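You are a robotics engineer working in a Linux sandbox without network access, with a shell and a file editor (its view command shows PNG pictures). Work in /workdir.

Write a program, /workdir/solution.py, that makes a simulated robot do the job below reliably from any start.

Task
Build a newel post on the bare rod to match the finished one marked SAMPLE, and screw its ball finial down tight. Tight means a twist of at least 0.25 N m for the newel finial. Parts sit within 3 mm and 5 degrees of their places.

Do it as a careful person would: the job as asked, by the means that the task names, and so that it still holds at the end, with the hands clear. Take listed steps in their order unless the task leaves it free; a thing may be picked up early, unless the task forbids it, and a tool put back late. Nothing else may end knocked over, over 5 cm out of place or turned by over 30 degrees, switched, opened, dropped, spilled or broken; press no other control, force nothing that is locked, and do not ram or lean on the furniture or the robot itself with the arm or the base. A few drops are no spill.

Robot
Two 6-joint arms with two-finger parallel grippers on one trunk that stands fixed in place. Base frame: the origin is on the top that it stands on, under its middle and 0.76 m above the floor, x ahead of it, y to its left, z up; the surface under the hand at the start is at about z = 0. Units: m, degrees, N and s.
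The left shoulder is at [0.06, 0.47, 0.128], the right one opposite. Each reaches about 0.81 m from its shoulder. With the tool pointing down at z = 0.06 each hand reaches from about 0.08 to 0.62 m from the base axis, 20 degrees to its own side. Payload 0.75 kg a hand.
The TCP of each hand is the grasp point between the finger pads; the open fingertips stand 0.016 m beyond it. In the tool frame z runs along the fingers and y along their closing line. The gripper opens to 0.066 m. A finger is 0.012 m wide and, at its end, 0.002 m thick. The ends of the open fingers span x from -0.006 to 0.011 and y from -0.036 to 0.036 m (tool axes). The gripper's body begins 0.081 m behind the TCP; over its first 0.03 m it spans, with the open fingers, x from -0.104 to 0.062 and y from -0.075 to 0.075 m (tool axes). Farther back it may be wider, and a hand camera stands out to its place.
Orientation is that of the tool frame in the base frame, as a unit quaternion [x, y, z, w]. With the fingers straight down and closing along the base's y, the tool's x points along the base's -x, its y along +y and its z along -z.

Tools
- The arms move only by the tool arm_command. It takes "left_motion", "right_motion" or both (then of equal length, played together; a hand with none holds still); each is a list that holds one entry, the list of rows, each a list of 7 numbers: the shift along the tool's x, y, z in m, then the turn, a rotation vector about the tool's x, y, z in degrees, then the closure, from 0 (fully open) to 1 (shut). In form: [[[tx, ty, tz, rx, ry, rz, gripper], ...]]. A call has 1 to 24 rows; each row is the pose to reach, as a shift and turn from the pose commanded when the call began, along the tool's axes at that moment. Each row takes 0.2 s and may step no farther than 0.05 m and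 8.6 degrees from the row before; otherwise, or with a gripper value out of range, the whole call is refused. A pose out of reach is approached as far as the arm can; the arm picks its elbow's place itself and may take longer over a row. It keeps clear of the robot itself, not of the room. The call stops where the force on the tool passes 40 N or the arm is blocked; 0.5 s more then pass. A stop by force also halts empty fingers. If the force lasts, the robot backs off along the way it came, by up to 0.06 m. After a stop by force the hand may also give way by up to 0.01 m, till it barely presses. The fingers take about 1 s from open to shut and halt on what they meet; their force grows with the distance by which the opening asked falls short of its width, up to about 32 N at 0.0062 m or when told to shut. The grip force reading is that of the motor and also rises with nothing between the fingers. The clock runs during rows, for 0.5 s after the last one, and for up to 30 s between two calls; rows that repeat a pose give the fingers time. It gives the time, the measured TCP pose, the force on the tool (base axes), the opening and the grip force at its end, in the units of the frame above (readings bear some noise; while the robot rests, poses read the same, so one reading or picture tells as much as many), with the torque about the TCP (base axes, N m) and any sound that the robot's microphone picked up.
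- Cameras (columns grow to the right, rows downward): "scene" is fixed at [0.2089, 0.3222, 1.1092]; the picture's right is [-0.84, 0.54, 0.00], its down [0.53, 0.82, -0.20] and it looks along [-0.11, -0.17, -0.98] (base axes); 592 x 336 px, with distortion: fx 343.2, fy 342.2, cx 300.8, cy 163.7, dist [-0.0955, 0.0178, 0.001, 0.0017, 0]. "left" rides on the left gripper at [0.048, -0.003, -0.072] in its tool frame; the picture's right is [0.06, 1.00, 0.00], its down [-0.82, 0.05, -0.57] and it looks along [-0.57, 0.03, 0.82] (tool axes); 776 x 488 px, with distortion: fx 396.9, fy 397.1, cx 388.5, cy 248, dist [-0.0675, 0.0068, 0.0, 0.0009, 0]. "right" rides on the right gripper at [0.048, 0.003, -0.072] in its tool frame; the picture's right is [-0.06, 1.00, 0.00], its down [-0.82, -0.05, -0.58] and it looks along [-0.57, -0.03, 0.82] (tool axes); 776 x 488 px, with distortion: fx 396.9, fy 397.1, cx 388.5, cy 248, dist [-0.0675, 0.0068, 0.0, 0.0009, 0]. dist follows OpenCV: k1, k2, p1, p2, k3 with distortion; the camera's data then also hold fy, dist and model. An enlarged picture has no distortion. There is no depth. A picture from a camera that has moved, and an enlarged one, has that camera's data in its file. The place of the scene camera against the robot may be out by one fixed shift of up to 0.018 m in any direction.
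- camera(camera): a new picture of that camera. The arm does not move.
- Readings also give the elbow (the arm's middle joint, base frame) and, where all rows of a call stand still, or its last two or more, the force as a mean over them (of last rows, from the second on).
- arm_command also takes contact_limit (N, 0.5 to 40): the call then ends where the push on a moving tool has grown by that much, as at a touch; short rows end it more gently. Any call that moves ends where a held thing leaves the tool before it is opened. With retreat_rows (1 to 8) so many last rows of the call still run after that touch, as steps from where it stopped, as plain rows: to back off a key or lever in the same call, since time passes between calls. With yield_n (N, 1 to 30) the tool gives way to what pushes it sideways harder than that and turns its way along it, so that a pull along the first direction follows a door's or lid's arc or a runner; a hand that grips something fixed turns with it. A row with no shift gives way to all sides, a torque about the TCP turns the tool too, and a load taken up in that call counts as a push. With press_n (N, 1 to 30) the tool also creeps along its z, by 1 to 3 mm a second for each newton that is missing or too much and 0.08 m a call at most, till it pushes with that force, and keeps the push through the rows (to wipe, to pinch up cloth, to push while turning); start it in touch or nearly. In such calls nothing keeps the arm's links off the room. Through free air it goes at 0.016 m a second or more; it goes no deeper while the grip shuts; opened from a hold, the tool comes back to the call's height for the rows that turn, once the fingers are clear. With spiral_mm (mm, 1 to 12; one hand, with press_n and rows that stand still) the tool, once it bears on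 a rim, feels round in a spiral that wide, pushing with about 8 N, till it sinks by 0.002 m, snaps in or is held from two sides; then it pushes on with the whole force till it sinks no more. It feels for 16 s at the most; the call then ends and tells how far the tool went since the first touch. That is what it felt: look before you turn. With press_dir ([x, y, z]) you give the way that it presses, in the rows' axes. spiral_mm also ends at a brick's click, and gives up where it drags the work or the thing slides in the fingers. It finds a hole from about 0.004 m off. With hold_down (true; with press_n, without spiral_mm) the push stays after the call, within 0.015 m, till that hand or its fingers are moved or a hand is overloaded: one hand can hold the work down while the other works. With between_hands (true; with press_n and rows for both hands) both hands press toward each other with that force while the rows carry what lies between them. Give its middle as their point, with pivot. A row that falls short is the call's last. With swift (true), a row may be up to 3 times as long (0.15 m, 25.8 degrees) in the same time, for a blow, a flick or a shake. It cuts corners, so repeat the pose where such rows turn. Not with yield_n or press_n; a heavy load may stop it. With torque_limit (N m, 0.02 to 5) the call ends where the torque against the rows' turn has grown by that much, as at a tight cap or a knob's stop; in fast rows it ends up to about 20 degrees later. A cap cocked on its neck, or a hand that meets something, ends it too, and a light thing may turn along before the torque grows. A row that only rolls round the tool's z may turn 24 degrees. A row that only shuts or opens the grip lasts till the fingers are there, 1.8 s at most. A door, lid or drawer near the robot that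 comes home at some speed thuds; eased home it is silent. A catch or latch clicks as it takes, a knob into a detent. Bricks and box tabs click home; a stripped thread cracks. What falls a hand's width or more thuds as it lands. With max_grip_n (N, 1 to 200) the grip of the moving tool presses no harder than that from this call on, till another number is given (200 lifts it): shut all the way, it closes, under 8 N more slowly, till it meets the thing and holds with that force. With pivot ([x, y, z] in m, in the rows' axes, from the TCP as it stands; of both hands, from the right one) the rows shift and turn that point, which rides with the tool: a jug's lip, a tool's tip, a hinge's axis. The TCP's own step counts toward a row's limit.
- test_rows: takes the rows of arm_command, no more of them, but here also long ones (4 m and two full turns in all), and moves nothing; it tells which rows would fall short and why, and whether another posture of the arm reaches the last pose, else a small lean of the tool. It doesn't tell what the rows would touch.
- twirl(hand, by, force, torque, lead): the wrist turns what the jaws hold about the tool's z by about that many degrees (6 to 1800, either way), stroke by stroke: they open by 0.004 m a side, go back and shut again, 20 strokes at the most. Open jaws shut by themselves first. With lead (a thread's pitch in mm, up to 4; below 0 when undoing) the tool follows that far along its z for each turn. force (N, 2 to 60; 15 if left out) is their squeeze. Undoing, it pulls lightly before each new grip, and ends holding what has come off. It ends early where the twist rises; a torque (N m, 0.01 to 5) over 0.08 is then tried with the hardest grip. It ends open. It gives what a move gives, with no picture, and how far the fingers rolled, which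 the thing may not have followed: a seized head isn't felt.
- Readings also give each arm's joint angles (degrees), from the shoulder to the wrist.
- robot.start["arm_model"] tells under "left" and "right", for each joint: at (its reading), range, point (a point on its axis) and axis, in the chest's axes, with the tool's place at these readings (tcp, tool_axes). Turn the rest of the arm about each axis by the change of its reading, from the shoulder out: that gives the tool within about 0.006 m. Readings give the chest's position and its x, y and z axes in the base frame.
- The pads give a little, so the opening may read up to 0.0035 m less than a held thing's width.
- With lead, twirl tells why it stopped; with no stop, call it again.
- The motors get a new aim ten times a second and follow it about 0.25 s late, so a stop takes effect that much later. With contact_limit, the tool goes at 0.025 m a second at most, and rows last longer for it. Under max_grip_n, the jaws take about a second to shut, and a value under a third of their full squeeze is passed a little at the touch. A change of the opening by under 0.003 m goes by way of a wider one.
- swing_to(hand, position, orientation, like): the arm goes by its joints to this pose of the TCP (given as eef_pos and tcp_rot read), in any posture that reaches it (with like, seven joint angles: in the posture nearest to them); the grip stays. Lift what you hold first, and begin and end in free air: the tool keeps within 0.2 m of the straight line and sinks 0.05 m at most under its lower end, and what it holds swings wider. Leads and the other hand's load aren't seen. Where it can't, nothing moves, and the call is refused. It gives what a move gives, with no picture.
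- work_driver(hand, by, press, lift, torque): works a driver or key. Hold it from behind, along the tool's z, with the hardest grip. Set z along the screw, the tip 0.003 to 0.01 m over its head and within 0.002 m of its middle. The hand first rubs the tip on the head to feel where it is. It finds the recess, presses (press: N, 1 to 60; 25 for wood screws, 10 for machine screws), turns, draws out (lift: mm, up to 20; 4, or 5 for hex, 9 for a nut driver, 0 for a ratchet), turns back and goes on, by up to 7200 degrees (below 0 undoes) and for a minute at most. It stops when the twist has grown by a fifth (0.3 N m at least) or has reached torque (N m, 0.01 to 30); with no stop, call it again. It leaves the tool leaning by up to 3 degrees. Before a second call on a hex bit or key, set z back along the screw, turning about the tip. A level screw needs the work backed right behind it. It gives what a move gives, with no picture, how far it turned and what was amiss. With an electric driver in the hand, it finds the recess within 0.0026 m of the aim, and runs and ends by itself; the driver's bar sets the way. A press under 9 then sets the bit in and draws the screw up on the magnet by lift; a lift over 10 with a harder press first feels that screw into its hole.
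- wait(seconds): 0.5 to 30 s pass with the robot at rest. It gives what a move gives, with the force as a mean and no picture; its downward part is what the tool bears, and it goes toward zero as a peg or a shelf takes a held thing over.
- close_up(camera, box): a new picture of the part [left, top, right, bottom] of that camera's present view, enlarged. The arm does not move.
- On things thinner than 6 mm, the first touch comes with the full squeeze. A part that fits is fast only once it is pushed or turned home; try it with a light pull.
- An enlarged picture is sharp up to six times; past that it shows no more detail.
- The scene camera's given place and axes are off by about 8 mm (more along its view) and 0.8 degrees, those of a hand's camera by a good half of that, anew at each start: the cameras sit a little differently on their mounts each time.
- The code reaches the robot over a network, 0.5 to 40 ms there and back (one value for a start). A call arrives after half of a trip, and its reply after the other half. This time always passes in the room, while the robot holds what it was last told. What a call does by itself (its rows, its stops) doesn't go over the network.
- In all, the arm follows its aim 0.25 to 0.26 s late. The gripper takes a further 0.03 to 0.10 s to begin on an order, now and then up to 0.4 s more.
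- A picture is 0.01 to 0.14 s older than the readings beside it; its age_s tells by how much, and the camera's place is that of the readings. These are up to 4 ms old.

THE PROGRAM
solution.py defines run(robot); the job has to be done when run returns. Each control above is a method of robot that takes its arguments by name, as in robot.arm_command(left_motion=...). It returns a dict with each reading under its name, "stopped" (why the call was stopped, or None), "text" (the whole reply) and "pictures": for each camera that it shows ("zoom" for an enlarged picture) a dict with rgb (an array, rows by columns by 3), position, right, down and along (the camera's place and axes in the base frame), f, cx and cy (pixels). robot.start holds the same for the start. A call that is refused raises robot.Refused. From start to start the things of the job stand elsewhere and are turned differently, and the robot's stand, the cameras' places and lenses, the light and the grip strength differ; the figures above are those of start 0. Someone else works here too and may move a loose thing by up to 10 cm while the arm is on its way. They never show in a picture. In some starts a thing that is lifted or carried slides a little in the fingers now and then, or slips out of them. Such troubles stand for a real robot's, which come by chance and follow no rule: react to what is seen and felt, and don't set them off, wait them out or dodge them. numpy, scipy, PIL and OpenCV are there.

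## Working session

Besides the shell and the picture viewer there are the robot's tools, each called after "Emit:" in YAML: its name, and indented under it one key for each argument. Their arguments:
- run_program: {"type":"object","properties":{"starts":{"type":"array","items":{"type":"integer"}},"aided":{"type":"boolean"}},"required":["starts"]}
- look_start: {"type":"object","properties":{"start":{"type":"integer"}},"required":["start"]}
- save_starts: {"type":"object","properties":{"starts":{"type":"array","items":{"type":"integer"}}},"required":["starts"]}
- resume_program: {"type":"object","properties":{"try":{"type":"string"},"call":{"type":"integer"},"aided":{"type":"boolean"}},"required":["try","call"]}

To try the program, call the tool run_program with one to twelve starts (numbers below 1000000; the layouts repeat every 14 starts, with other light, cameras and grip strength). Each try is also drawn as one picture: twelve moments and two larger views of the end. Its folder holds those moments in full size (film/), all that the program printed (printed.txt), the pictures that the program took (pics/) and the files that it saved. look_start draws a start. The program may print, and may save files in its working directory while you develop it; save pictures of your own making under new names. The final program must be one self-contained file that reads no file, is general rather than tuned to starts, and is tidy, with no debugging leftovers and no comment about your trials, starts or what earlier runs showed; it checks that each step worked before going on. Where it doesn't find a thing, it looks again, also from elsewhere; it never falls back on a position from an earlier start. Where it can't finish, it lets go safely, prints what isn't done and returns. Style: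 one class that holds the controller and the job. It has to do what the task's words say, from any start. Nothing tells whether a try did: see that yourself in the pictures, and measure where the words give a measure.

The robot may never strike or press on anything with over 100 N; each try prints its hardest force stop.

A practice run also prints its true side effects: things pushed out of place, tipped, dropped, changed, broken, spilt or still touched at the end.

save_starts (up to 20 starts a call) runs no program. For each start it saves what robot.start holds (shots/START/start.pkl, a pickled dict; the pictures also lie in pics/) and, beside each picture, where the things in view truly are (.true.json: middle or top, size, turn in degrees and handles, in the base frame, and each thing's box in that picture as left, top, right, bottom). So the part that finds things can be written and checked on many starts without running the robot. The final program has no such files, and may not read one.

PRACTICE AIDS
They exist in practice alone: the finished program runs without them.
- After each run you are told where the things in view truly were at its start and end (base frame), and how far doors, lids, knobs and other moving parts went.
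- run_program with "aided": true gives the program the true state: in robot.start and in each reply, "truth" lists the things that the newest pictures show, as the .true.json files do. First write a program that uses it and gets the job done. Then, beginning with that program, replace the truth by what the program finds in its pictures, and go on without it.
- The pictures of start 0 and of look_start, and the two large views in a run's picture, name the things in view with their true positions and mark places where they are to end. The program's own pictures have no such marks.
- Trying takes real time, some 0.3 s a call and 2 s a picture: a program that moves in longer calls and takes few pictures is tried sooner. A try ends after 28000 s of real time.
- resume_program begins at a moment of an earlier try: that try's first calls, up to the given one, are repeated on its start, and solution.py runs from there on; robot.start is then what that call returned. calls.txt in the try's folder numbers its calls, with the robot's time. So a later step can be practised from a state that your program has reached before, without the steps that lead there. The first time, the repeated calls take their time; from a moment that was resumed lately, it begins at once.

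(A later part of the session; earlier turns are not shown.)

```bash
cd /workdir && cat src/b_vision.py
```

```text
# ---------------------------------------------------------------- vision

def make_view(picture, position=None, axes=None, rgb=None):
    """A picture with its lens and the camera's pose; `blind` marks what the robot itself hides."""
    if axes is None:
        position = np.array(picture["position"], float)
        axes = np.stack([picture["right"], picture["down"], picture["along"]], 1)
        axes = Rotation.from_matrix(axes).as_matrix()
    if rgb is None:
        rgb = np.asarray(picture["rgb"], np.float32)
        rgb = rgb * np.float32(140 / max(np.percentile(rgb, 70), 20))
    smooth = cv2.GaussianBlur(rgb, (0, 0), 0.9)
    return SimpleNamespace(
        rgb=rgb, position=position, axes=axes, blind=np.zeros(rgb.shape[:2], np.uint8), heeded=1, fields={},
        focal=np.array([picture["f"], picture.get("fy", picture["f"])]),
        centre=np.array([picture["cx"], picture["cy"]]),
        dist=np.array(picture.get("dist", np.zeros(5)), float),
        gradient=[cv2.Sobel(smooth, -1, *order, ksize=3) / 8 for order in ((1, 0), (0, 1))])


def ignore_backdrop(view, backdrop):
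    """Heed only those edges of a view that lie where it differs from an earlier one of the same scene."""
    now, before = (cv2.GaussianBlur(picture.rgb, (0, 0), 1.5) + 5 for picture in (view, backdrop))
    change = np.abs(now - np.median(now / before, axis=(0, 1)) * before).max(2)
    slope = np.hypot(*backdrop.gradient).max(2)
    changed = (change > 5 + cv2.dilate(slope, np.ones((5, 5)))).astype(np.uint8)
    changed = cv2.dilate(cv2.morphologyEx(changed, cv2.MORPH_OPEN, np.ones((3, 3))), np.ones((11, 11)))
    view.heeded, view.fields = changed[..., None], {}
    view.gradient = [gradient * view.heeded for gradient in view.gradient]


def project(view, points):
    local = (points - view.position) @ view.axes
    flat = np.clip(local[..., :2] / np.maximum(local[..., 2:], 1e-4), -1.6, 1.6)
    x, y = flat[..., 0], flat[..., 1]
    k1, k2, p1, p2 = view.dist[:4]
    r2 = x * x + y * y
    scale = 1 + k1 * r2 + k2 * r2 * r2
    bent = np.stack([x * scale + 2 * p1 * x * y + p2 * (r2 + 2 * x * x),
                     y * scale + p1 * (r2 + 2 * y * y) + 2 * p2 * x * y], -1)
    return bent * view.focal + view.centre


def sample(image, pixels, outside=0):
    """The image's values at an array of pixel positions."""
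    flat = pixels.reshape(-1, 2).astype(np.float32)
    padded = np.vstack([flat, np.zeros((-len(flat) % 1024, 2), np.float32)]).reshape(-1, 1024, 2)
    values = cv2.remap(image, padded, None, cv2.INTER_LINEAR, borderValue=[outside] * 4)
    return values.reshape(-1, *image.shape[2:])[:len(flat)].reshape(*pixels.shape[:-1], *image.shape[2:])


def is_visible(view, pixels):
    return sample(view.blind, pixels, outside=1) == 0


def brassiness(rgb):
    """1 for the deep yellow of brass, 0 for steel and wood."""
    red, green, blue = np.moveaxis(rgb, -1, 0)
    return np.clip(((np.minimum(red, 1.3 * green) - blue) / (red + green + blue + 30) - 0.21) / 0.06, 0, 1)


def edge_field(rgb, blur):
    """The picture's edges as vectors of length up to 1, whatever their contrast.

    A vector points at twice the angle of the edge's normal, so that it doesn't matter which
    side of the edge is the brighter.
    """
    def doubled_slope(width):
        smooth = cv2.GaussianBlur(rgb, (0, 0), width)
        slope = (cv2.Sobel(smooth, -1, 1, 0, ksize=3) + 1j * cv2.Sobel(smooth, -1, 0, 1, ksize=3)) / 8
        return (slope * slope).sum(2)

    sharp, soft = doubled_slope(blur), doubled_slope(3 * blur)
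    nearby = cv2.dilate(np.abs(sharp), np.ones((2 * int(blur + 0.8) + 1,) * 2))
    field = sharp / (0.8 * nearby + 2 * np.abs(soft) + 20 / blur**2)
    return np.dstack([field.real, field.imag]).astype(np.float32)


def level_grid(centre, half, step, height):
    ticks = np.arange(-half, half + step / 2, step)
    x, y = np.meshgrid(centre[0] + ticks, centre[1] + ticks)
    return np.dstack([x, y, np.full_like(x, height)])


def circle_edges(centre, radius, count):
    """Points and tangents of a level circle."""
    angle = (np.arange(count) + 0.5) * 2 * np.pi / count
    out = np.stack([np.cos(angle), np.sin(angle), 0 * angle], 1)
    return np.hstack([np.asarray(centre) + radius * out, np.cross(UP, out)])


def line_edges(start, end, count):
    start, end = np.asarray(start, float), np.asarray(end, float)
    points = start + (np.arange(count)[:, None] + 0.5) / count * (end - start)
    return np.hstack([points, np.tile(unit(end - start), (count, 1))])


def plate_edges():
    corners = np.array([[1, 1], [-1, 1], [-1, -1], [1, -1], [1, 1]])
    sides = [line_edges([*a, PLATE_TOP], [*b, PLATE_TOP], 20)
             for a, b in zip(PLATE_HALF * corners, PLATE_HALF * corners[1:])]
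    bolts = [circle_edges([*c, PLATE_TOP], BOLT_RADIUS, 16) for c in BOLT_OFFSET * corners[:4]]
    return np.vstack(sides + bolts)


def rod_edges(camera, bare_from):
    """The flanks and the tip of the rod, as seen from a camera placed in the plate's axes."""
    distance = np.hypot(*camera[:2])
    spread = np.degrees(np.arccos(min(ROD_RADIUS / distance, 1)))
    feet = [ROD_RADIUS * heading(bearing(camera) + side * spread) for side in (-1, 1)]
    count = int(6 + 120 * (ROD_TOP - bare_from))
    flanks = [line_edges(foot + (bare_from + 0.003) * UP, foot + (ROD_TOP - 0.001) * UP, count)
              for foot in feet]
    return np.vstack(flanks + [circle_edges(ROD_TOP * UP, ROD_TIP_RADIUS, TIP_POINTS)])


def part_edges(part, camera, spacing=0.003):
    """The silhouette and the crisp circles that a camera sees of a part, all in the part's axes."""
    outline = np.vstack([[0, part.outline[0, 1]], part.outline, [0, part.height]])
    runs = np.diff(outline, axis=0)
    normals = unit(runs[:, ::-1] * [1, -1])
    distance, toward = np.hypot(*camera[:2]), bearing(camera)
    least = 0.013 / np.linalg.norm(camera - part.height * UP)
    edges = [circle_edges(height * UP, radius, int(max(6.3 * radius, least) / spacing)) for radius, height in part.circles]
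    for (radius, height), run, (out, up), before, ahead in zip(outline[1:], runs[1:], normals[1:], normals, runs):
        if (ahead[0] * run[1] - ahead[1] * run[0] > 0
                and all(np.hypot(radius - r, height - z) > 0.001 for r, z in part.circles)):
            corner = circle_edges(height * UP, radius, int(6.3 * radius / spacing))
            sight = np.stack([corner[:, :2] @ camera[:2] / radius - radius, 0 * corner[:, 0] + camera[2] - height], 1)
            edges.append(corner[(sight @ before) * (sight @ [out, up]) < 0])
        grazing = (radius * out - (camera[2] - height) * up) / (distance * out + 1e-9)
        if abs(grazing) < 1:
            for side in (-1, 1):
                flank = heading(toward + side * np.degrees(np.arccos(grazing)))
                edges.append(line_edges(radius * flank + height * UP, (radius + run[0]) * flank + (height + run[1]) * UP,
                                        round(np.hypot(*run) / spacing)))
    return unhidden(np.vstack(edges), part, camera)


def unhidden(edges, part, camera):
    """The edges that the part doesn't hide from the camera."""
    rays = edges[:, None, :3] + np.geomspace(0.001, 0.25, 24)[:, None] * unit(camera - edges[:, None, :3])
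    solid = np.interp(rays[..., 2], part.outline[:, 1], part.outline[:, 0], left=0, right=0) - 0.0003
    return edges[np.all(np.linalg.norm(rays[..., :2], axis=2) > solid, axis=1)]


def finger_edges(opening):
    outlines = [FINGER_OUTLINE * [1, side, 1] + [0, side * opening / 2, 0] for side in (-1, 1)]
    return np.vstack([line_edges(a, b, 14) for outline in outlines for a, b in zip(outline, outline[1:])])


def placed(edges, position, axes):
    return np.hstack([edges[:, :3] @ axes.T + position, edges[:, 3:] @ axes.T])


def edge_pixels(view, edges):
    """Where the edges lie in the picture, and their normals there."""
    pixels = project(view, edges[:, :3])
    along = unit(project(view, edges[:, :3] + 1e-4 * edges[:, 3:]) - pixels)
    return pixels, along[:, ::-1] * [1, -1]


def match_edges(view, pixels, normals, reach):
    """The offset along each normal to the best edge within reach, and whether there is one."""
    offsets = np.arange(-reach - 3, reach + 3.01, 0.25)
    probes = pixels[:, None] + offsets[:, None] * normals[:, None]
    probes = probes + np.multiply.outer([-1.3, 0, 1.3], normals[:, None, ::-1] * [1, -1])
    dx, dy = (sample(gradient, probes).mean(0) for gradient in view.gradient)
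    nx, ny = normals[:, None, :1], normals[:, None, 1:]
    across = np.linalg.norm(dx * nx + dy * ny, axis=2)
    aligned = across > 1.5 * np.linalg.norm(dy * nx - dx * ny, axis=2)
    centre = across[:, 12:-12]
    peak = (centre >= across[:, 11:-13]) & (centre > across[:, 13:-11]) & aligned[:, 12:-12]
    crispness = centre - (across[:, :-24] + across[:, 24:]) / 3
    offsets = offsets[12:-12]
    worth = peak * np.sqrt(np.clip(crispness - 1, 0, 20)) * np.exp(-(offsets / reach) ** 2)
    return offsets[worth.argmax(1)], worth.max(1) > 0


def fit_pose(view, model, position, axes, position_doubt, angle_doubt, reaches=(6, 4, 3, 2, 2), pivot=None):
    """Move a model until its edges lie on the picture's. The doubts say how far it may go.

    The model is a function of the camera's place in the model's axes. The result's `support`
    is the share of the visible edges that the picture confirms.
    """
    pivot = np.zeros(3) if pivot is None else pivot
    doubt = np.r_[np.broadcast_to(position_doubt, 3), np.broadcast_to(angle_doubt, 3)]

    def pose(x):
        moved = from_rotvec(x[3:] * doubt[3:]) @ axes
        return position + x[:3] * doubt[:3] + (axes - moved) @ pivot, moved

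    def misfit(x):
        origin, moved = pose(x)
        error = ((project(view, points @ moved.T + origin) - targets) * normals).sum(1)
        soft = np.sign(error) * np.sqrt(np.log1p((error / scale) ** 2)) * scale
        return np.r_[soft / 1.2, x]

    x = np.zeros(6)
    for reach in reaches:
        origin, moved = pose(x)
        edges = model((view.position - origin) @ moved)
        pixels, normals = edge_pixels(view, placed(edges, origin, moved))
        visible = is_visible(view, pixels)
        offsets, found = match_edges(view, pixels, normals, reach)
        found &= visible
        points, normals, scale = edges[found, :3], normals[found], reach / 3
        targets = pixels[found] + offsets[found, None] * normals
        x = least_squares(misfit, x, diff_step=None, max_nfev=12).x
    origin, moved = pose(x)
    confirmed = found & (np.abs(offsets) < 1.3)
    return SimpleNamespace(position=origin, axes=moved, confirmed=confirmed, visible=visible,
                           support=confirmed.sum() / max(visible.sum(), 0.4 * len(visible)))


def edge_agreement(view, edges, points, blur=1.5):
    """How well the picture bears out each edge, from -1 to 1, if it is moved to these points."""
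    if blur not in view.fields:
        view.fields[blur] = edge_field(view.rgb, blur) * (view.blind == 0)[..., None] * view.heeded
    _, normals = edge_pixels(view, edges)
    wanted = (normals[:, 0] + 1j * normals[:, 1]) ** 2
    found = sample(view.fields[blur], project(view, points))
    return found[..., 0] * wanted.real + found[..., 1] * wanted.imag


def best_shift(view, edges, shifts, blur=1.5):
    """Of these shifts of the edges, the one that suits the picture best, with its score."""
    scores = edge_agreement(view, edges, edges[:, :3] + shifts[:, None], blur).mean(1)
    return shifts[scores.argmax()], scores.max()


def fit_part(view, part, position, search, depth):
    """Fit a standing part to a view, within `search` sideways and `depth` up or down."""
    def shifted(start, half, step, blur):
        count = 2 * int(half / step) + 1
        edges = placed(part_edges(part, view.position - start, 0.004), start, np.eye(3))
        shift, score = best_shift(view, edges, box_points((-half, half), (-half, half), (0, 0), (count, count, 1)), blur)
        return score, start + shift

    sight = position + part.grip * UP - view.position
    pixel = np.linalg.norm(sight) / view.focal[0]
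    if search > 20 * pixel:
        position = shifted(position, search, 3 * pixel, 3.0)[1]
    swell = depth * part.radius / np.linalg.norm(sight) / pixel
    rises = np.linspace(-depth, depth, 2 * int(np.ceil(swell / 2)) + 1)
    guesses = [shifted(position + rise * sight / sight[2], min(search, 20 * pixel), 1.5 * pixel, 1.5) for rise in rises]
    fits = [fit_pose(view, lambda camera: part_edges(part, camera), start, np.eye(3), (0.003, 0.003, 0.002), (0.3, 0.3, 0.01), (3, 2, 2))
            for _, start in sorted(guesses, key=lambda guess: -guess[0])[:3]]
    return max(fits, key=lambda fit: fit.support)


def fit_standing(view, part, guess, search):
    """Fit a part that stands on the board or, if the picture clearly says so, on the bench."""
    sight = guess + part.grip * UP - view.position
    board, bench = (fit_part(view, part, guess + (floor - guess[2]) * sight / sight[2], search, 0.003)
                    for floor in (BOARD_TOP, 0.0))
    return bench if bench.support > board.support + 0.1 else board


def fit_post(view, position, axes, stack, doubt):
    """Fit the plate and its rod to a view, tilting them by about `doubt` degrees at the most.

    The result's `tip` is the top of the rod, and it has a support for the plate and for the rod.
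    """
    def plate(camera):
        return unhidden(plate_edges(), stacked(stack), camera)

    def rod(camera):
        return rod_edges(camera, top_of(stack))

    fit = fit_pose(view, plate, position, axes, (0.03, 0.03, 0.007 * doubt), (doubt, doubt, 4), (8, 6, 4, 3))
    plate_support, edges = fit.support, rod((view.position - fit.position) @ fit.axes)
    flanks = len(edges) - TIP_POINTS
    beyond = [line_edges(flank[:3] * [1, 1, 0] + (ROD_TOP + 0.005) * UP, flank[:3] * [1, 1, 0] + (ROD_TOP + 0.02) * UP, 5)
              for flank in edges[[0, flanks - 1]]]
    weights = np.r_[np.full(flanks, 1 / max(flanks, 30)), np.full(TIP_POINTS, 1 / TIP_POINTS), np.full(10, -0.04)]
    edges = np.vstack([edges, *beyond])
    half = min(0.008 * doubt, 0.016)
    shifts = box_points((-half, half), (-half, half), (0, 0), (2 * int(half / 0.0005) + 1,) * 2 + (1,))
    standing = placed(edges, fit.position, fit.axes)
    points = standing[:, :3] + shifts[:, None] * edges[:, 2:3] / ROD_TOP
    shift = shifts[(edge_agreement(view, standing, points) @ weights).argmax()]
    axes = from_rotvec(np.degrees(np.cross(UP, shift) / ROD_TOP)) @ fit.axes
    fit = fit_pose(view, lambda camera: np.vstack([plate(camera), rod(camera)]), fit.position, axes,
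                   (0.01, 0.01, 0.007 * doubt), (doubt / 2, doubt / 2, 2), (4, 3, 2, 2))
    fit.rod_support = fit.confirmed[-TIP_POINTS - flanks:] @ weights[:-10] / weights[:-10].sum()
    fit.plate_support, fit.tip = plate_support, fit.position + ROD_TOP * fit.axes[:, 2]
    return fit


def peaks(scores, count, spacing):
    """The indices of the highest places of a map, at least `spacing` cells apart."""
    tops = scores >= cv2.dilate(scores, np.ones((2 * spacing + 1,) * 2))
    return sorted(zip(*np.nonzero(tops & (scores > 0))), key=lambda cell: -scores[cell])[:count]


def search_plates(view, centre, half):
    """The two most plate-like places within `half` of the centre, as (position, yaw)."""
    step, size = 0.002, 56
    grid = level_grid(centre, half + size * step, step, PLATE_TOP)
    pixels = project(view, grid)
    seen = cv2.erode(is_visible(view, pixels).astype(np.uint8), np.ones((5, 5)))
    field = edge_field(sample(view.rgb, pixels), 1.2) * seen[..., None]
    poses, maps = list(itertools.product(range(0, 90, 3), (0.96, 1.0, 1.04))), []
    for yaw, scale in poses:
        edges = placed(plate_edges(), np.zeros(3), turn("z", yaw))
        cells = np.round(edges[:, :2] * scale / step).astype(int) + size
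        wanted = -(edges[:, 3] + 1j * edges[:, 4]) ** 2
        template = np.zeros((2 * size + 1, 2 * size + 1, 2), np.float32)
        np.add.at(template, (cells[:, 1], cells[:, 0]), np.stack([wanted.real, wanted.imag], 1))
        maps.append(cv2.matchTemplate(field, template, cv2.TM_CCORR))
    best = np.argmax(maps, axis=0)
    return [(grid[row + size, column + size] * [1, 1, 0], poses[best[row, column]][0])
            for row, column in peaks(np.max(maps, axis=0), 2, 30)]


def is_post(fit):
    return fit.support > 0.6 and fit.rod_support > 0.55


def is_plate(fit):
    return fit.plate_support > 0.6


def find_post(view, centre, half, stack, doubt, proof=is_post):
    """The fit of the plate whose rod carries this stack, or None if the view doesn't show it."""
    fits = (fit_post(view, position, turn("z", yaw), stack, doubt) for position, yaw in search_plates(view, centre, half))
    return next(filter(proof, fits), None)


def find_plates(view, centre, half):
    """The fits of the plates near the centre, whatever stands on them."""
    fits = [fit_pose(view, lambda camera: plate_edges(), position, turn("z", yaw), 0.02, 1, (8, 6, 4, 3))
            for position, yaw in search_plates(view, centre, half)]
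    return [fit for fit in fits if fit.support > 0.6]


def find_label(view, centre, half):
    """The middle of the sample's red label, if it lies within `half` of the centre."""
    step = 0.002
    grid = level_grid(centre, half, step, PLATE_TOP)
    red, green, blue = np.moveaxis(sample(view.rgb, project(view, grid)), -1, 0)
    mask = ((red > 2.2 * np.maximum(green, blue)) & (red > 70)).astype(np.uint8)
    count, labels = cv2.connectedComponents(cv2.morphologyEx(mask, cv2.MORPH_CLOSE, np.ones((7, 7))))
    blobs = [grid[labels == label] for label in range(1, count)]
    blobs = [blob for blob in blobs if 0.0004 < len(blob) * step**2 < 0.0025]
    return max(blobs, key=len).mean(0) * [1, 1, 0] if blobs else None


def warmth(view):
    """How much redder than the bench each pixel is: below -0.1 for steel that mirrors the ceiling."""
    if "warmth" not in view.fields:
        smooth = cv2.GaussianBlur(view.rgb, (0, 0), 1.5) + 8
        ratio = np.log(smooth[..., 0] / smooth[..., 2])
        view.fields["warmth"] = ratio - np.median(ratio[(view.blind == 0) & (smooth.mean(2) > 70)])
    return view.fields["warmth"]


def metal_share(view, part, position):
    """The share of a standing part's top that has the colour of its metal, seen from above."""
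    top = sample(warmth(view), project(view, circle_edges(position + part.height * UP, 0.0105, 24)[:, :3]))
    return np.mean(top > 0.3 if part.brass else top < -0.04)


def evidence_for(view, part, position):
    """The length of the part's edges that a view from above bears out, less what it belies."""
    spacing = 0.002
    edges = placed(part_edges(part, view.position - position, spacing), position, np.eye(3))
    edges = edges[is_visible(view, project(view, edges[:, :3]))]
    length = spacing * (edge_agreement(view, edges, edges[:, :3], 1.0) - 0.2).sum()
    if not part.circles:
        length += 0.04 * glint(view, part, position)
    return length * colour_match(view, part, position) * min(2 * metal_share(view, part, position), 1)


def glint(view, part, position):
    """From 0 to 1, how clearly the middle of a polished ball mirrors a lamp while its rim stays dull."""
    rings = np.stack([circle_edges(position + part.grip * UP, share * part.radius, 40)[:, :3]
                      for share in (0.1, 0.2, 0.3, 0.4, 0.5, 0.8)])
    light = sample(view.rgb, project(view, rings)).mean(2)
    return np.clip(light[:-1].max() / (np.percentile(light[-1], 80) + 1) - 1, 0, 1)


def colour_match(view, part, position):
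    """From 1 where the part's body shows the colour of its metal to 0 where it shows the other's."""
    sight = unit(view.position - position)
    across = unit(np.cross(sight, heading(30)))
    ring = circle_edges(np.zeros(3), part.radius, 40)[:, :2] @ [across, np.cross(sight, across)]
    points = position + part.grip * UP + np.multiply.outer([0.6, 0.75, 0.9], ring)
    brass = brassiness(sample(view.rgb, project(view, points))).mean(1).max()
    return np.clip(brass / 0.4 if part.brass else (0.6 - brass) / 0.3, 0, 1)


def find_parts(view, names, centre, half, taken):
    """The evidence for each named part within `half` of the centre, and its place. Some places are taken."""
    grid = level_grid(centre, half, 0.002, BOARD_TOP)
    spots, claims = list(taken), {}
    for name in names:
        part = PARTS[name]
        rings = np.vstack([circle_edges(height * UP, radius, 20)
                           for radius, height in part.circles[:2] + [(part.radius, part.grip)]])
        scores = edge_agreement(view, placed(rings, centre, np.eye(3)), grid[:, :, None] + rings[:, :3]).mean(2)
        tint = cv2.blur(sample(warmth(view), project(view, grid + part.height * UP)), (11, 11))
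        scores = (scores + 1) * (tint > 0.2 if part.brass else tint < -0.02)
        for cell in peaks(scores.astype(np.float32), 10, 12):
            guess = grid[cell]
            spot = next((i for i, other in enumerate(spots) if np.linalg.norm((guess - other)[:2]) < 0.03), len(spots))
            if spot == len(spots):
                spots.append(guess)
            claims[name, spot] = max(claims.get((name, spot), (0, None)), locate_part(view, part, guess), key=lambda claim: claim[0])
    table = np.array([[claims.get((name, spot), [0])[0] for spot in range(len(taken), len(spots))] for name in names])
    return {names[row]: claims[names[row], len(taken) + column]
            for row, column in zip(*linear_sum_assignment(table, maximize=True)) if table[row, column] > FAINT}


def locate_part(view, part, guess):
    """The evidence for a part near the guess, on the board or on the bench, and its place."""
    sight = guess + part.height * UP - view.position
    places = [guess + (floor - guess[2]) * sight / sight[2] for floor in (BOARD_TOP, 0.0)]
    shifts = box_points((-0.004, 0.004), (-0.004, 0.004), (0, 0), (17, 17, 1))
    places = [place + best_shift(view, placed(part_edges(part, view.position - place), place, np.eye(3)), shifts, 1.0)[0] for place in places]
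    return max(evidence_for(view, part, place) for place in places), places[0]


def read_order(view, foot, axes):
    """The order of the parts on a finished post, by the outline and the colour at every height."""
    names = [name for name in PARTS if name != FINIAL]
    camera = (view.position - foot) @ axes

    @functools.cache
    def merit(name, below):
        part, height = PARTS[name], top_of(below) * UP
        edges = part_edges(turned_part(part.outline, [], 0.0), camera - height, 0.001)
        across = np.abs(edges[:, :3] @ unit(np.cross(UP, camera))) > 0.9 * np.hypot(*edges[:, :2].T)
        flanks = placed(edges[across], foot + axes @ height, axes)
        agreement = edge_agreement(view, flanks, flanks[:, :3]).mean()
        front = box_points((0, 0), (-0.008, 0.008), (0.003, part.height - 0.003), (1, 5, 9)) + height
        front = (front + [0.8 * part.radius, 0, 0]) @ (axes @ turn("z", bearing(camera))).T + foot
        brass = brassiness(sample(view.rgb, project(view, front))).mean()
        return part.height * (agreement + 0.5 * (brass if part.brass else -brass))

    best = max(itertools.permutations(names),
               key=lambda order: sum(merit(name, frozenset(order[:i])) for i, name in enumerate(order)))
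    return [*best, FINIAL]


def fit_sample(view, plate):
    """The order of the parts on a finished post, and the share of its outline that then fits."""
    ball, top = PARTS[FINIAL], top_of(PARTS) - PARTS[FINIAL].height
    seat = plate.position + top * plate.axes[:, 2]
    edges = placed(part_edges(ball, view.position - seat), seat, np.eye(3))
    shift, _ = best_shift(view, edges, np.outer(np.linspace(-0.012, 0.012, 49), view.axes[:, 0]))
    axes = from_rotvec(np.degrees(np.cross(UP, shift)) / top) @ plate.axes
    order = read_order(view, plate.position, axes)
    fit = fit_pose(view, lambda camera: np.vstack([plate_edges(), part_edges(stacked(order), camera)]),
                   plate.position, axes, 0.005, 1, (4, 3, 2))
    return order, fit.confirmed[len(plate_edges()):].mean()


def side_axes(view, point):
    """Level toward the camera, level across its sight, and up, as the rows of a matrix."""
    toward = unit((view.position - point) * [1, 1, 0])
    return np.stack([toward, np.cross(UP, toward), UP])


def side_shifts(view, point, half, step):
    """Shifts across the sight of a camera that looks from the side."""
    count = 2 * int(half / step) + 1
    return box_points((0, 0), (-half, half), (-half, half), (1, count, count)) @ side_axes(view, point)


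def fit_tip(view, tip, stack, search):
    """Fit the top of the post to an enlarged view from the side. Its `position` is the tip's."""
    shoulder = max(THREAD_START, top_of(stack))
    thread = [(0.0045, shoulder + 0.0001), (0.0045, ROD_TOP - 0.002), (ROD_TIP_RADIUS, ROD_TOP - 0.0018),
              (ROD_TIP_RADIUS, ROD_TOP)]
    post = turned_part(np.vstack([stacked(stack).outline[:-1], [(ROD_RADIUS, shoulder)], thread]),
                       [(ROD_RADIUS, THREAD_START), (ROD_TIP_RADIUS, ROD_TOP)], 0.0)

    def top(camera):
        edges = part_edges(post, camera + ROD_TOP * UP, 0.001)
        return placed(edges[edges[:, 2] > ROD_TOP - 0.042], -ROD_TOP * UP, np.eye(3))

    shift, _ = best_shift(view, placed(top(view.position - tip), tip, np.eye(3)), side_shifts(view, tip, search, 0.0003))
    return fit_pose(view, top, tip + shift, np.eye(3), 0.0005, 0.2, (4, 3))


def fit_from_side(view, part, position, axes, slide, tilt):
    """Fit a part to an enlarged view from the side, if it may have slid and tilted this far."""
    middle, toward = part.grip * UP, side_axes(view, position)[0]
    shifts, guesses = side_shifts(view, position, slide, 0.0005), []
    for angle in np.arange(-tilt, tilt + 0.1, 2):
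        tilted = from_rotvec(angle * toward) @ axes
        start = position + (axes - tilted) @ middle
        edges = placed(part_edges(part, (view.position - start) @ tilted, 0.002), start, tilted)
        shift, score = best_shift(view, edges, shifts, 2.0)
        guesses.append((score - 0.002 * abs(angle) - 3 * np.linalg.norm(shift), start + shift, tilted))
    _, start, tilted = max(guesses, key=lambda guess: guess[0])
    return fit_pose(view, lambda camera: part_edges(part, camera, 0.0015), start, tilted,
                    0.001, 0.7, (5, 4, 3), middle)
```

```bash
cd /workdir && cat mk.sh; cat dev/devbase.py; cat dev/e13.py dev/e15.py; cat dev/st.py; cat dev/sm.sh; cat /tmp/d.py
```

```text
#!/bin/bash
cd /workdir
if [ -n "$1" ]; then cat src/[a-y]*.py dev/devbase.py $1 > solution.py; else cat src/*.py > solution.py; fi
python3 -m py_compile solution.py

import pickle, time, inspect, traceback, os
np.set_printoptions(precision=1,suppress=True,linewidth=200)
def who(): return '>'.join(f.function for f in inspect.stack(0)[::-1] if f.function in STEPS)
STEPS=('find_posts calibrate read_sample survey watch_post sight_tip pick bring_over_rod thread lower sweep regrip run_down wring reach_ball free_hand is_fitted height_on_rod watch_held pivot_held travel settle rise set_jaws tighten centre_on_ball stroke park').split()
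class Dev(NewelBuilder):
    def __init__(s,robot,state=None):
        global DEV; DEV=s; s.n=0; s.jf=open('joints.log','w'); s.lf=open('dev.log','w'); s.tr={}; s.t0=time.time()
        if state is None: super().__init__(robot)
        else:
            s.__dict__.update(state); s.robot=robot; robot.start={**robot.start,'pictures':s.start0['pictures'],'arm_model':s.start0['arm_model']}
            for a in s.arms: a.backdrop=getattr(a,'backdrop',None)
        s.upd(robot.start)
    def checkpoint(s,tag):
        d={k:v for k,v in vars(s).items() if k not in ('jf','lf','robot','t0','last')}; d['start0']=getattr(s,'start0',s.robot.start)
        d['readings']={k:v for k,v in s.readings.items() if k!='pictures'}
        pickle.dump(d,open('state_%03d_%s.pkl'%(s.n,tag.replace(' ','_')),'wb'))
    def upd(s,r):
        for t in r.get('truth') or []:
            if t['name'].startswith('newel'):
                n=t['name'][6:]; old=s.tr.get(n); s.tr[n]=t
                if old and (np.linalg.norm(np.subtract(old['centre'],t['centre']))>.0025 or abs(old['tilt']-t['tilt'])>2) and not any(a.held and a.held.name==n for a in s.arms): s.log('MOVED',n,old['centre'],'->',t['centre'],'tilt',t['tilt'],'yaw',t['yaw'])
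    def log(s,*a): print(s.n,*a,file=s.lf,flush=True)
    def call(s,control,**k):
        try: r=super().call(control,**k)
        finally: s.n+=1
        s.upd(r); s.last=r
        if 'left_eef_pos' in r and control not in ('camera','close_up'):
            h=k.get('hand') or ('right' if 'right_motion' in k else 'left')
            a=s.arms[h=='right']; p,R=s.pose(a)
            extra=[l for l in r['text'].split('\n') if not l.startswith(('t:','left_','right_','chest','left joints','right joints'))]
            s.log(who(),h[0],'t',r['t'],'p',p*1000,'az %.0f lean %.1f'%tool_angles(R),'F',r[h+'_contact_force'],'Mz',r[h+'_moment'][2],'w %.1f'%(1000*r[h+'_gripper_width']),r[h+'_finger_force'],{x:y for x,y in k.items() if x not in ('left_motion','right_motion','position','orientation','like','hand')} or '',' | '.join(extra))
        return r
    def send(s,arm,poses,**o):
        q0=s.joints(arm); r=super().send(arm,poses,**o); c=inverse_kinematics(arm,*arm.command)
        if c is not None: print(s.n,arm.hand[0],s.readings['t'],int(bool(r)),len(poses),*np.round(np.r_[q0,c,s.joints(arm)],3),file=s.jf,flush=True)
        return r
    def calibrated(s,arm,picture):
        v=super().calibrated(arm,picture); d={k:x for k,x in vars(v).items() if k not in ('gradient','rgb','fields')}
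        d['png']=cv2.imencode('.png',np.clip(v.rgb*0.6,0,255).astype(np.uint8))[1]; d['truth']=dict(s.tr); d['stack']=list(s.stack); d['hand']=arm.hand; d['tool']=s.pose(arm)
        s.vn='%03d_%s'%(s.n,who().replace('>','-')); pickle.dump(d,open('view_%s.pkl'%s.vn,'wb')); return v
    def show(s,*names):
        s.call('camera',camera='scene')
        s.log('TRUTH',*[(n,s.tr[n]['centre'],s.tr[n]['tilt'],s.tr[n]['yaw']) for n in names if n in s.tr])
    def watch_held(s,arm,*a,**k):
        f0,a0=s.held_pose(arm); r=super().watch_held(arm,*a,**k); f,A=s.held_pose(arm); n=arm.held.name
        tr=''
        if n in s.tr and 'foot plate' in s.tr: tr=(np.r_[s.tr[n]['centre'][:2],s.tr[n]['foot_top_z'][0]]-np.r_[s.tr['foot plate']['centre'][:2],ROD_TOP])*1000,s.tr[n]['tilt']
        s.log('WATCH',r,'corr',(f-f0)*1000,to_rotvec(A@a0.T),'foot-tip',(f-arm.post.tip)*1000,'tilt %.1f'%np.degrees(np.arccos(A[2,2])),'true',tr); return r
    def put_on(s,name):
        s.checkpoint(name); s.log('=====',name,'real %.0f'%(time.time()-s.t0)); super().put_on(name)
    def tighten(s,f):
        s.checkpoint('tighten'); s.log('===== tighten real %.0f'%(time.time()-s.t0)); return super().tighten(f)
    def plan_strokes(s):
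        p=super().plan_strokes(); s.log('STROKES',p.arm.hand,p.lean,p.first,p.last); return p
    def see_ball(s,arm,search):
        super().see_ball(arm,search); s.log('BALL',s.loose[FINIAL]*1000,[(s.tr[n]['yaw'],s.tr[n]['foot_top_z'][0]) for n in (FINIAL,'foot plate')])
    def twist(s,p):
        t=super().twist(p); s.log('TWIST %.2f'%t); return t
    def height_on_rod(s,w,name):
        h=super().height_on_rod(w,name); s.log('HEIGHT',name,h and round(h*1000,1)); return h
    def calibrate_joints(s,arm,*a):
        r=super().calibrate_joints(arm,*a); s.log('CAL',r,arm.offsets,arm.mount_twist,arm.mount*1000,s.rod*1000); return r
    def plan_grip(s,arm,name,az,f):
        t=super().plan_grip(arm,name,az,f); s.log('PLAN',name,'rod az %.0f'%az,'grip %.0f %.0f'%tool_angles(t),'room %.1f'%(1000*s.room(arm,s.grip_pose(name,s.loose[name],t),s.opening_for(name),name))); return t
    def survey(s,name):
        super().survey(name); s.log('LOOSE',{n:(np.round(p*1000).astype(int).tolist(),int(1000*np.linalg.norm(p[:2]-s.tr[n]['centre'][:2])) if n in s.tr else '') for n,p in s.loose.items()})

def traced(name,fmt):
    f=globals()[name]
    def g(*a):
        r=f(*a); DEV.log(name,fmt(r,a))
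        pickle.dump([x for x in a[1:]],open('args_%s_%s.pkl'%(DEV.vn,name),'wb'))
        return r
    globals()[name]=g
traced('fit_standing',lambda f,a:'%s %.2f col %.1f'%(f.position*1000,f.support,colour_match(a[0],a[1],f.position)))
if 0: traced('fit_part',lambda f,a:'%s %.2f col %.1f'%(f.position*1000,f.support,colour_match(a[0],a[1],f.position)))
traced('fit_post',lambda f,a:'%s tip %s yaw %.1f %.2f rod %.2f plate %.2f'%(f.position*1000,f.tip*1000,bearing(f.axes[:,0]),f.support,f.rod_support,f.plate_support))
traced('fit_tip',lambda f,a:'%s %.2f'%((f.position-a[1])*1000,f.support))
traced('fit_from_side',lambda f,a:'%s %s %.2f col %.1f'%((f.position-a[2])*1000,to_rotvec(f.axes@a[3].T),f.support,colour_match(a[0],a[1],f.position)))
traced('fit_sample',lambda f,a:'%s %.2f'%(f[0]==list(PARTS) or f[0],f[1]))
traced('find_plates',lambda r,a:[(f.position*1000,round(f.support,2)) for f in r])
traced('find_label',lambda r,a:r)
_print=print
def print(*a,**k):
    _print(*a,**k)
    if 'file' not in k: DEV.log('PRINT',*a)
def run(robot):
    d=Dev(robot)
    try: d.run()
    except Exception as e: print('CRASH',repr(e)); d.log(traceback.format_exc())
    d.checkpoint('end'); d.show(*PARTS,'foot plate'); print('real %.0f'%(time.time()-d.t0))
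def run(robot):
    d=Dev(robot,pickle.load(open('/workdir/runs/021_start1/state_398_end.pkl','rb')))
    try:
        d.loose[FINIAL]=d.rod+(ROD_TOP-.003)*UP
        for arm in d.arms[:1]: d.park(arm)
        arm,lean,first,last=d.plan_strokes(); d.log('STROKES',arm.hand,lean,first,last)
        w=d.other(arm); d.watch_post(w,w.side*50); d.log('GAP',d.height_on_rod(w,FINIAL))
        d.loose[FINIAL]=arm.post.tip-.003*UP
        d.go_to_first(arm,(d.turning_pose(az,lean+more,.06) for more in (0,10,20,30) for az in range(first,last,-20)),.012)
        az=tool_angles(d.pose(arm)[1])[0]; az=last+(az-last+5)%360-5
        for back,search in ((.06,.02),(.03,.006),(.012,.004),(0,.003)):
            if back<.06: d.move(arm,*d.turning_pose(az,lean,back),.008)
            d.loose[FINIAL]=d.centre_on_ball(arm,search); d.log('BALL',d.loose[FINIAL]*1000)
        seen=[]
        for to in (last,last+90,last+180,first):
            d.sweep(arm,lean,az,to,24,swift=True); az=to
            seen.append(d.centre_on_ball(arm,.003)); d.log('BALL',az,seen[-1]*1000)
        d.loose[FINIAL]=(seen[0]+seen[2])/2
        d.checkpoint('centred')
        for k in range(9):
            d.settle(arm,*d.turning_pose(first,lean))
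            d.set_jaws(arm,0,8)
            st=d.sweep(arm,lean,first,last,24 if k%2 else 8,THREAD_PITCH,free=False,torque_limit=.15,**({'swift':True} if k%2 else {}))
            az=tool_angles(d.pose(arm)[1])[0]; az=last+(az-last+5)%360-5
            d.log(d.last['text'].split('chest axes')[1][-300:] if st else '')
            d.set_jaws(arm,.06); d.show(FINIAL,'foot plate')
            d.loose[FINIAL]=d.loose[FINIAL]-THREAD_PITCH*(first-az)/360*UP
            d.log('GAP',d.height_on_rod(w,FINIAL),'az',az)
            if st: break
            d.sweep(arm,lean,az,first,24,swift=True)
    except RuntimeError as e: print('FAILED',e); d.log(traceback.format_exc())
    d.checkpoint('end'); d.show(FINIAL,'foot plate'); print('real %.0f'%(time.time()-d.t0))
# load a checkpoint offline: d=state('024_start5/state_314')
import sys,glob,pickle,re
exec(''.join(open(f).read() for f in sorted(glob.glob('/workdir/src/[a-y]*.py'))))
np.set_printoptions(precision=1,suppress=True,linewidth=170)
def state(p):
    s=pickle.load(open(glob.glob('/workdir/runs/'+p+'*')[0],'rb')); d=NewelBuilder.__new__(NewelBuilder); d.__dict__.update(s); d.robot=SimpleNamespace(start=s['start0']); return d
#!/bin/bash
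# sm.sh RUNPREFIX: one-screen summary of each run
for d in /workdir/runs/$1*; do echo "## $(basename $d) $(tail -1 $d/calls.txt)"; grep -E "^[0-9]+ (=====|PRINT|PLAN|STROKES|MOVED|HEIGHT|CAL False)" $d/dev.log | grep -v -E "${X:-xxxx}" | sed 's/ (the readings are.*//; s/ real [0-9]*//' | cut -c1-${W:-130} | awk '/=====/{printf "\n"} {printf "%s; ",$0} END{print ""}'; grep TWIST $d/dev.log | tail -8 | awk '{printf "%s ",$3} END{print ""}'; done
exec(open('/workdir/dev/st.py').read())
for p in ('024_start5/state_323','024_start3/state_392'):
    d=state(p); print(p,d.tr['foot plate']['centre'],[a.post.position*1000 for a in d.arms],d.sample*1000,[a.offsets for a in d.arms])
    for arm in d.arms:
      d.loose[FINIAL]=arm.post.position+FINIAL_START*UP
      for lean in (0,10,20,-10,-20):
        print(arm.hand[0],'%3d'%lean,' '.join('%3d'%max(-9,min(99,1000*min(d.room(arm,(d.turning_pose(az,lean)[0]+r*UP,d.turning_pose(az,lean)[1]),but=FINIAL) for r in (-.012,.01)))) if d.room(arm,d.turning_pose(az,lean),but=FINIAL)>-1 else '  x' for az in range(180,-180,-15)))
print('     ',' '.join('%3d'%(az%360) for az in range(180,-180,-15)))
```

```bash
cd /workdir && python3 /tmp/d.py; cat dev/ed.py; ls runs | tail; cat runs/024_start3/printed.txt
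```

```text
024_start5/state_323 [0.156, -0.011, 0.118] [array([151.7, -10.4,   2.2]), array([153.6, -14.4,   1.5])] [ 114.8 -336.4    0. ] [array([ 0. ,  0.3,  0. , -0.3,  1.7, -2.9]), array([-0. ,  0.4,  0.4, -1.5,  1.1,  0.6])]
l   0   x   x   x   x   x   x   x   x   x   x   x   x   x   x   x   x   x   x   x   x   x   x   x   x
l  10   x   x   x   x   x   x   x   x   x   x   x   x  -9  -9  12  24  24   x  24  24  24  24  24  -9
l  20   x   x   x   x   x   x   x   x   x   x   x   x  -9  -9   7  19  21   x  24  24  24  24  24  -9
l -10  -9  23  23  23  23  23  23  23  23  23  23  -9   x   x   x   x   x   x   x   x   x   x   x   x
l -20  16  14  14  23  23  23  23  23  23  23  23  -9   x   x   x   x   x   x   x   x   x   x   x   x
r   0   2   2   2   2   2   2   2   x   2   2   2   2   2   2   2   2   2   2   2   2   2   2   2   2
r  10  -6   2  11  19  24  24  23   x  23  23  23   0  -9  -9  -4  -9   x   x   x   x   x   x   x  -9
r  20  -9   3  20  23  23  23  23   x  23  20  23  -1  -9  -9  -9   x   x   x   x   x   x   x   x   x
r -10  12   3  -4  -9   x   x   x   x   x   x   x  -9  -6   2  11  19  23  23  23  23  23  22  22  19
r -20  18   6  -9   x   x   x   x   x   x   x   x   x  -9   3  20  22  22  22  22  22  22  22  22  13
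024_start3/state_392 [0.139, -0.039, 0.118] [array([149.6, -39.3,  -0.4]), array([147.9, -46.3,  -0.1])] [ 128.1 -323.     0. ] [array([ 0. ,  0.1, -0.1,  0.1, -2.3,  1. ]), array([-0. , -0.1,  0.1, -2.3, -0.6,  0.1])]
l   0   x   x   x   x   x   x   x   x   x   x   x   x   x   x   x   x   x   x   x   x   x   x   x   x
l  10   x   x   x   x   x   x   x   x   x   x   x   x   x   x   x  -9  -9   x  22  -9  -9   x   x   x
l  20   x   x   x   x   x   x   x   x   x   x   x   x   x  -9  -9  15  20   x  21  22  21  21   x   x
l -10   x   x   x  -9  -9  21  21  -9  -9   x   x   x   x   x   x   x   x   x   x   x   x   x   x   x
l -20   x  -9  14  20  20  20  20  20  20  20   x   x   x   x   x   x   x   x   x   x   x   x   x   x
r   0  -9  -9  -9  -9  -9  -9   0   x   0   0   0  -8  -9  -9  -9  -9  -9  -9  -9  -9  -9  -9  -9  -9
r  10  -9  -9  -9  -9  -8   2   7   x   3   4   3   8  -4  -9  -9  -9  -9  -9  -9  -9  -9  -9  -9  -9
r  20  -9  -9  -9  -8   0   7  13   x  15  13  13  16  -8  -9  -9  -9   x   x   x   x   x   x   x  -9
r -10  -9  -9  -9  -9  -9  -9  -9   x  -9  -9  -9  -9  -9  -9  -9  -9  -9  -7  -9  -9  -9  -9  -9  -9
r -20  -4  -2  -9  -9   x   x   x   x   x   x   x  -9  -9  -9  -9  -9   0  -8  -9  -9  -9  -9  -9  -9
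      180 165 150 135 120 105  90  75  60  45  30  15   0 345 330 315 300 285 270 255 240 225 210 195
def sub(f,*pairs):
    f='/workdir/'+f; s=open(f).read()
    for a,b in zip(pairs[::2],pairs[1::2]):
        assert s.count(a)==1,(s.count(a),a)
        s=s.replace(a,b)
    open(f,'w').write(s)
def between(f,a,b,new):
    f='/workdir/'+f; s=open(f).read(); i=s.index(a); j=s.index(b,i+1) if b else len(s)
    open(f,'w').write(s[:i]+new+s[j:])
A,B,C,D='src/a_head.py','src/b_vision.py','src/c_ctrl.py','src/d_job.py'
017_start2
018_start17
019_start1
020_start1
020_start2
021_start1
022_start1
023_start1
024_start3
024_start5
Setback: the foot cover slipped out of the fingers.
Setback: the left arm was stopped: a pose was out of reach.
Setback: the tube slipped out of the fingers.
The post is built, and its finial is screwed down with 0.51 N m.
real 1395
```

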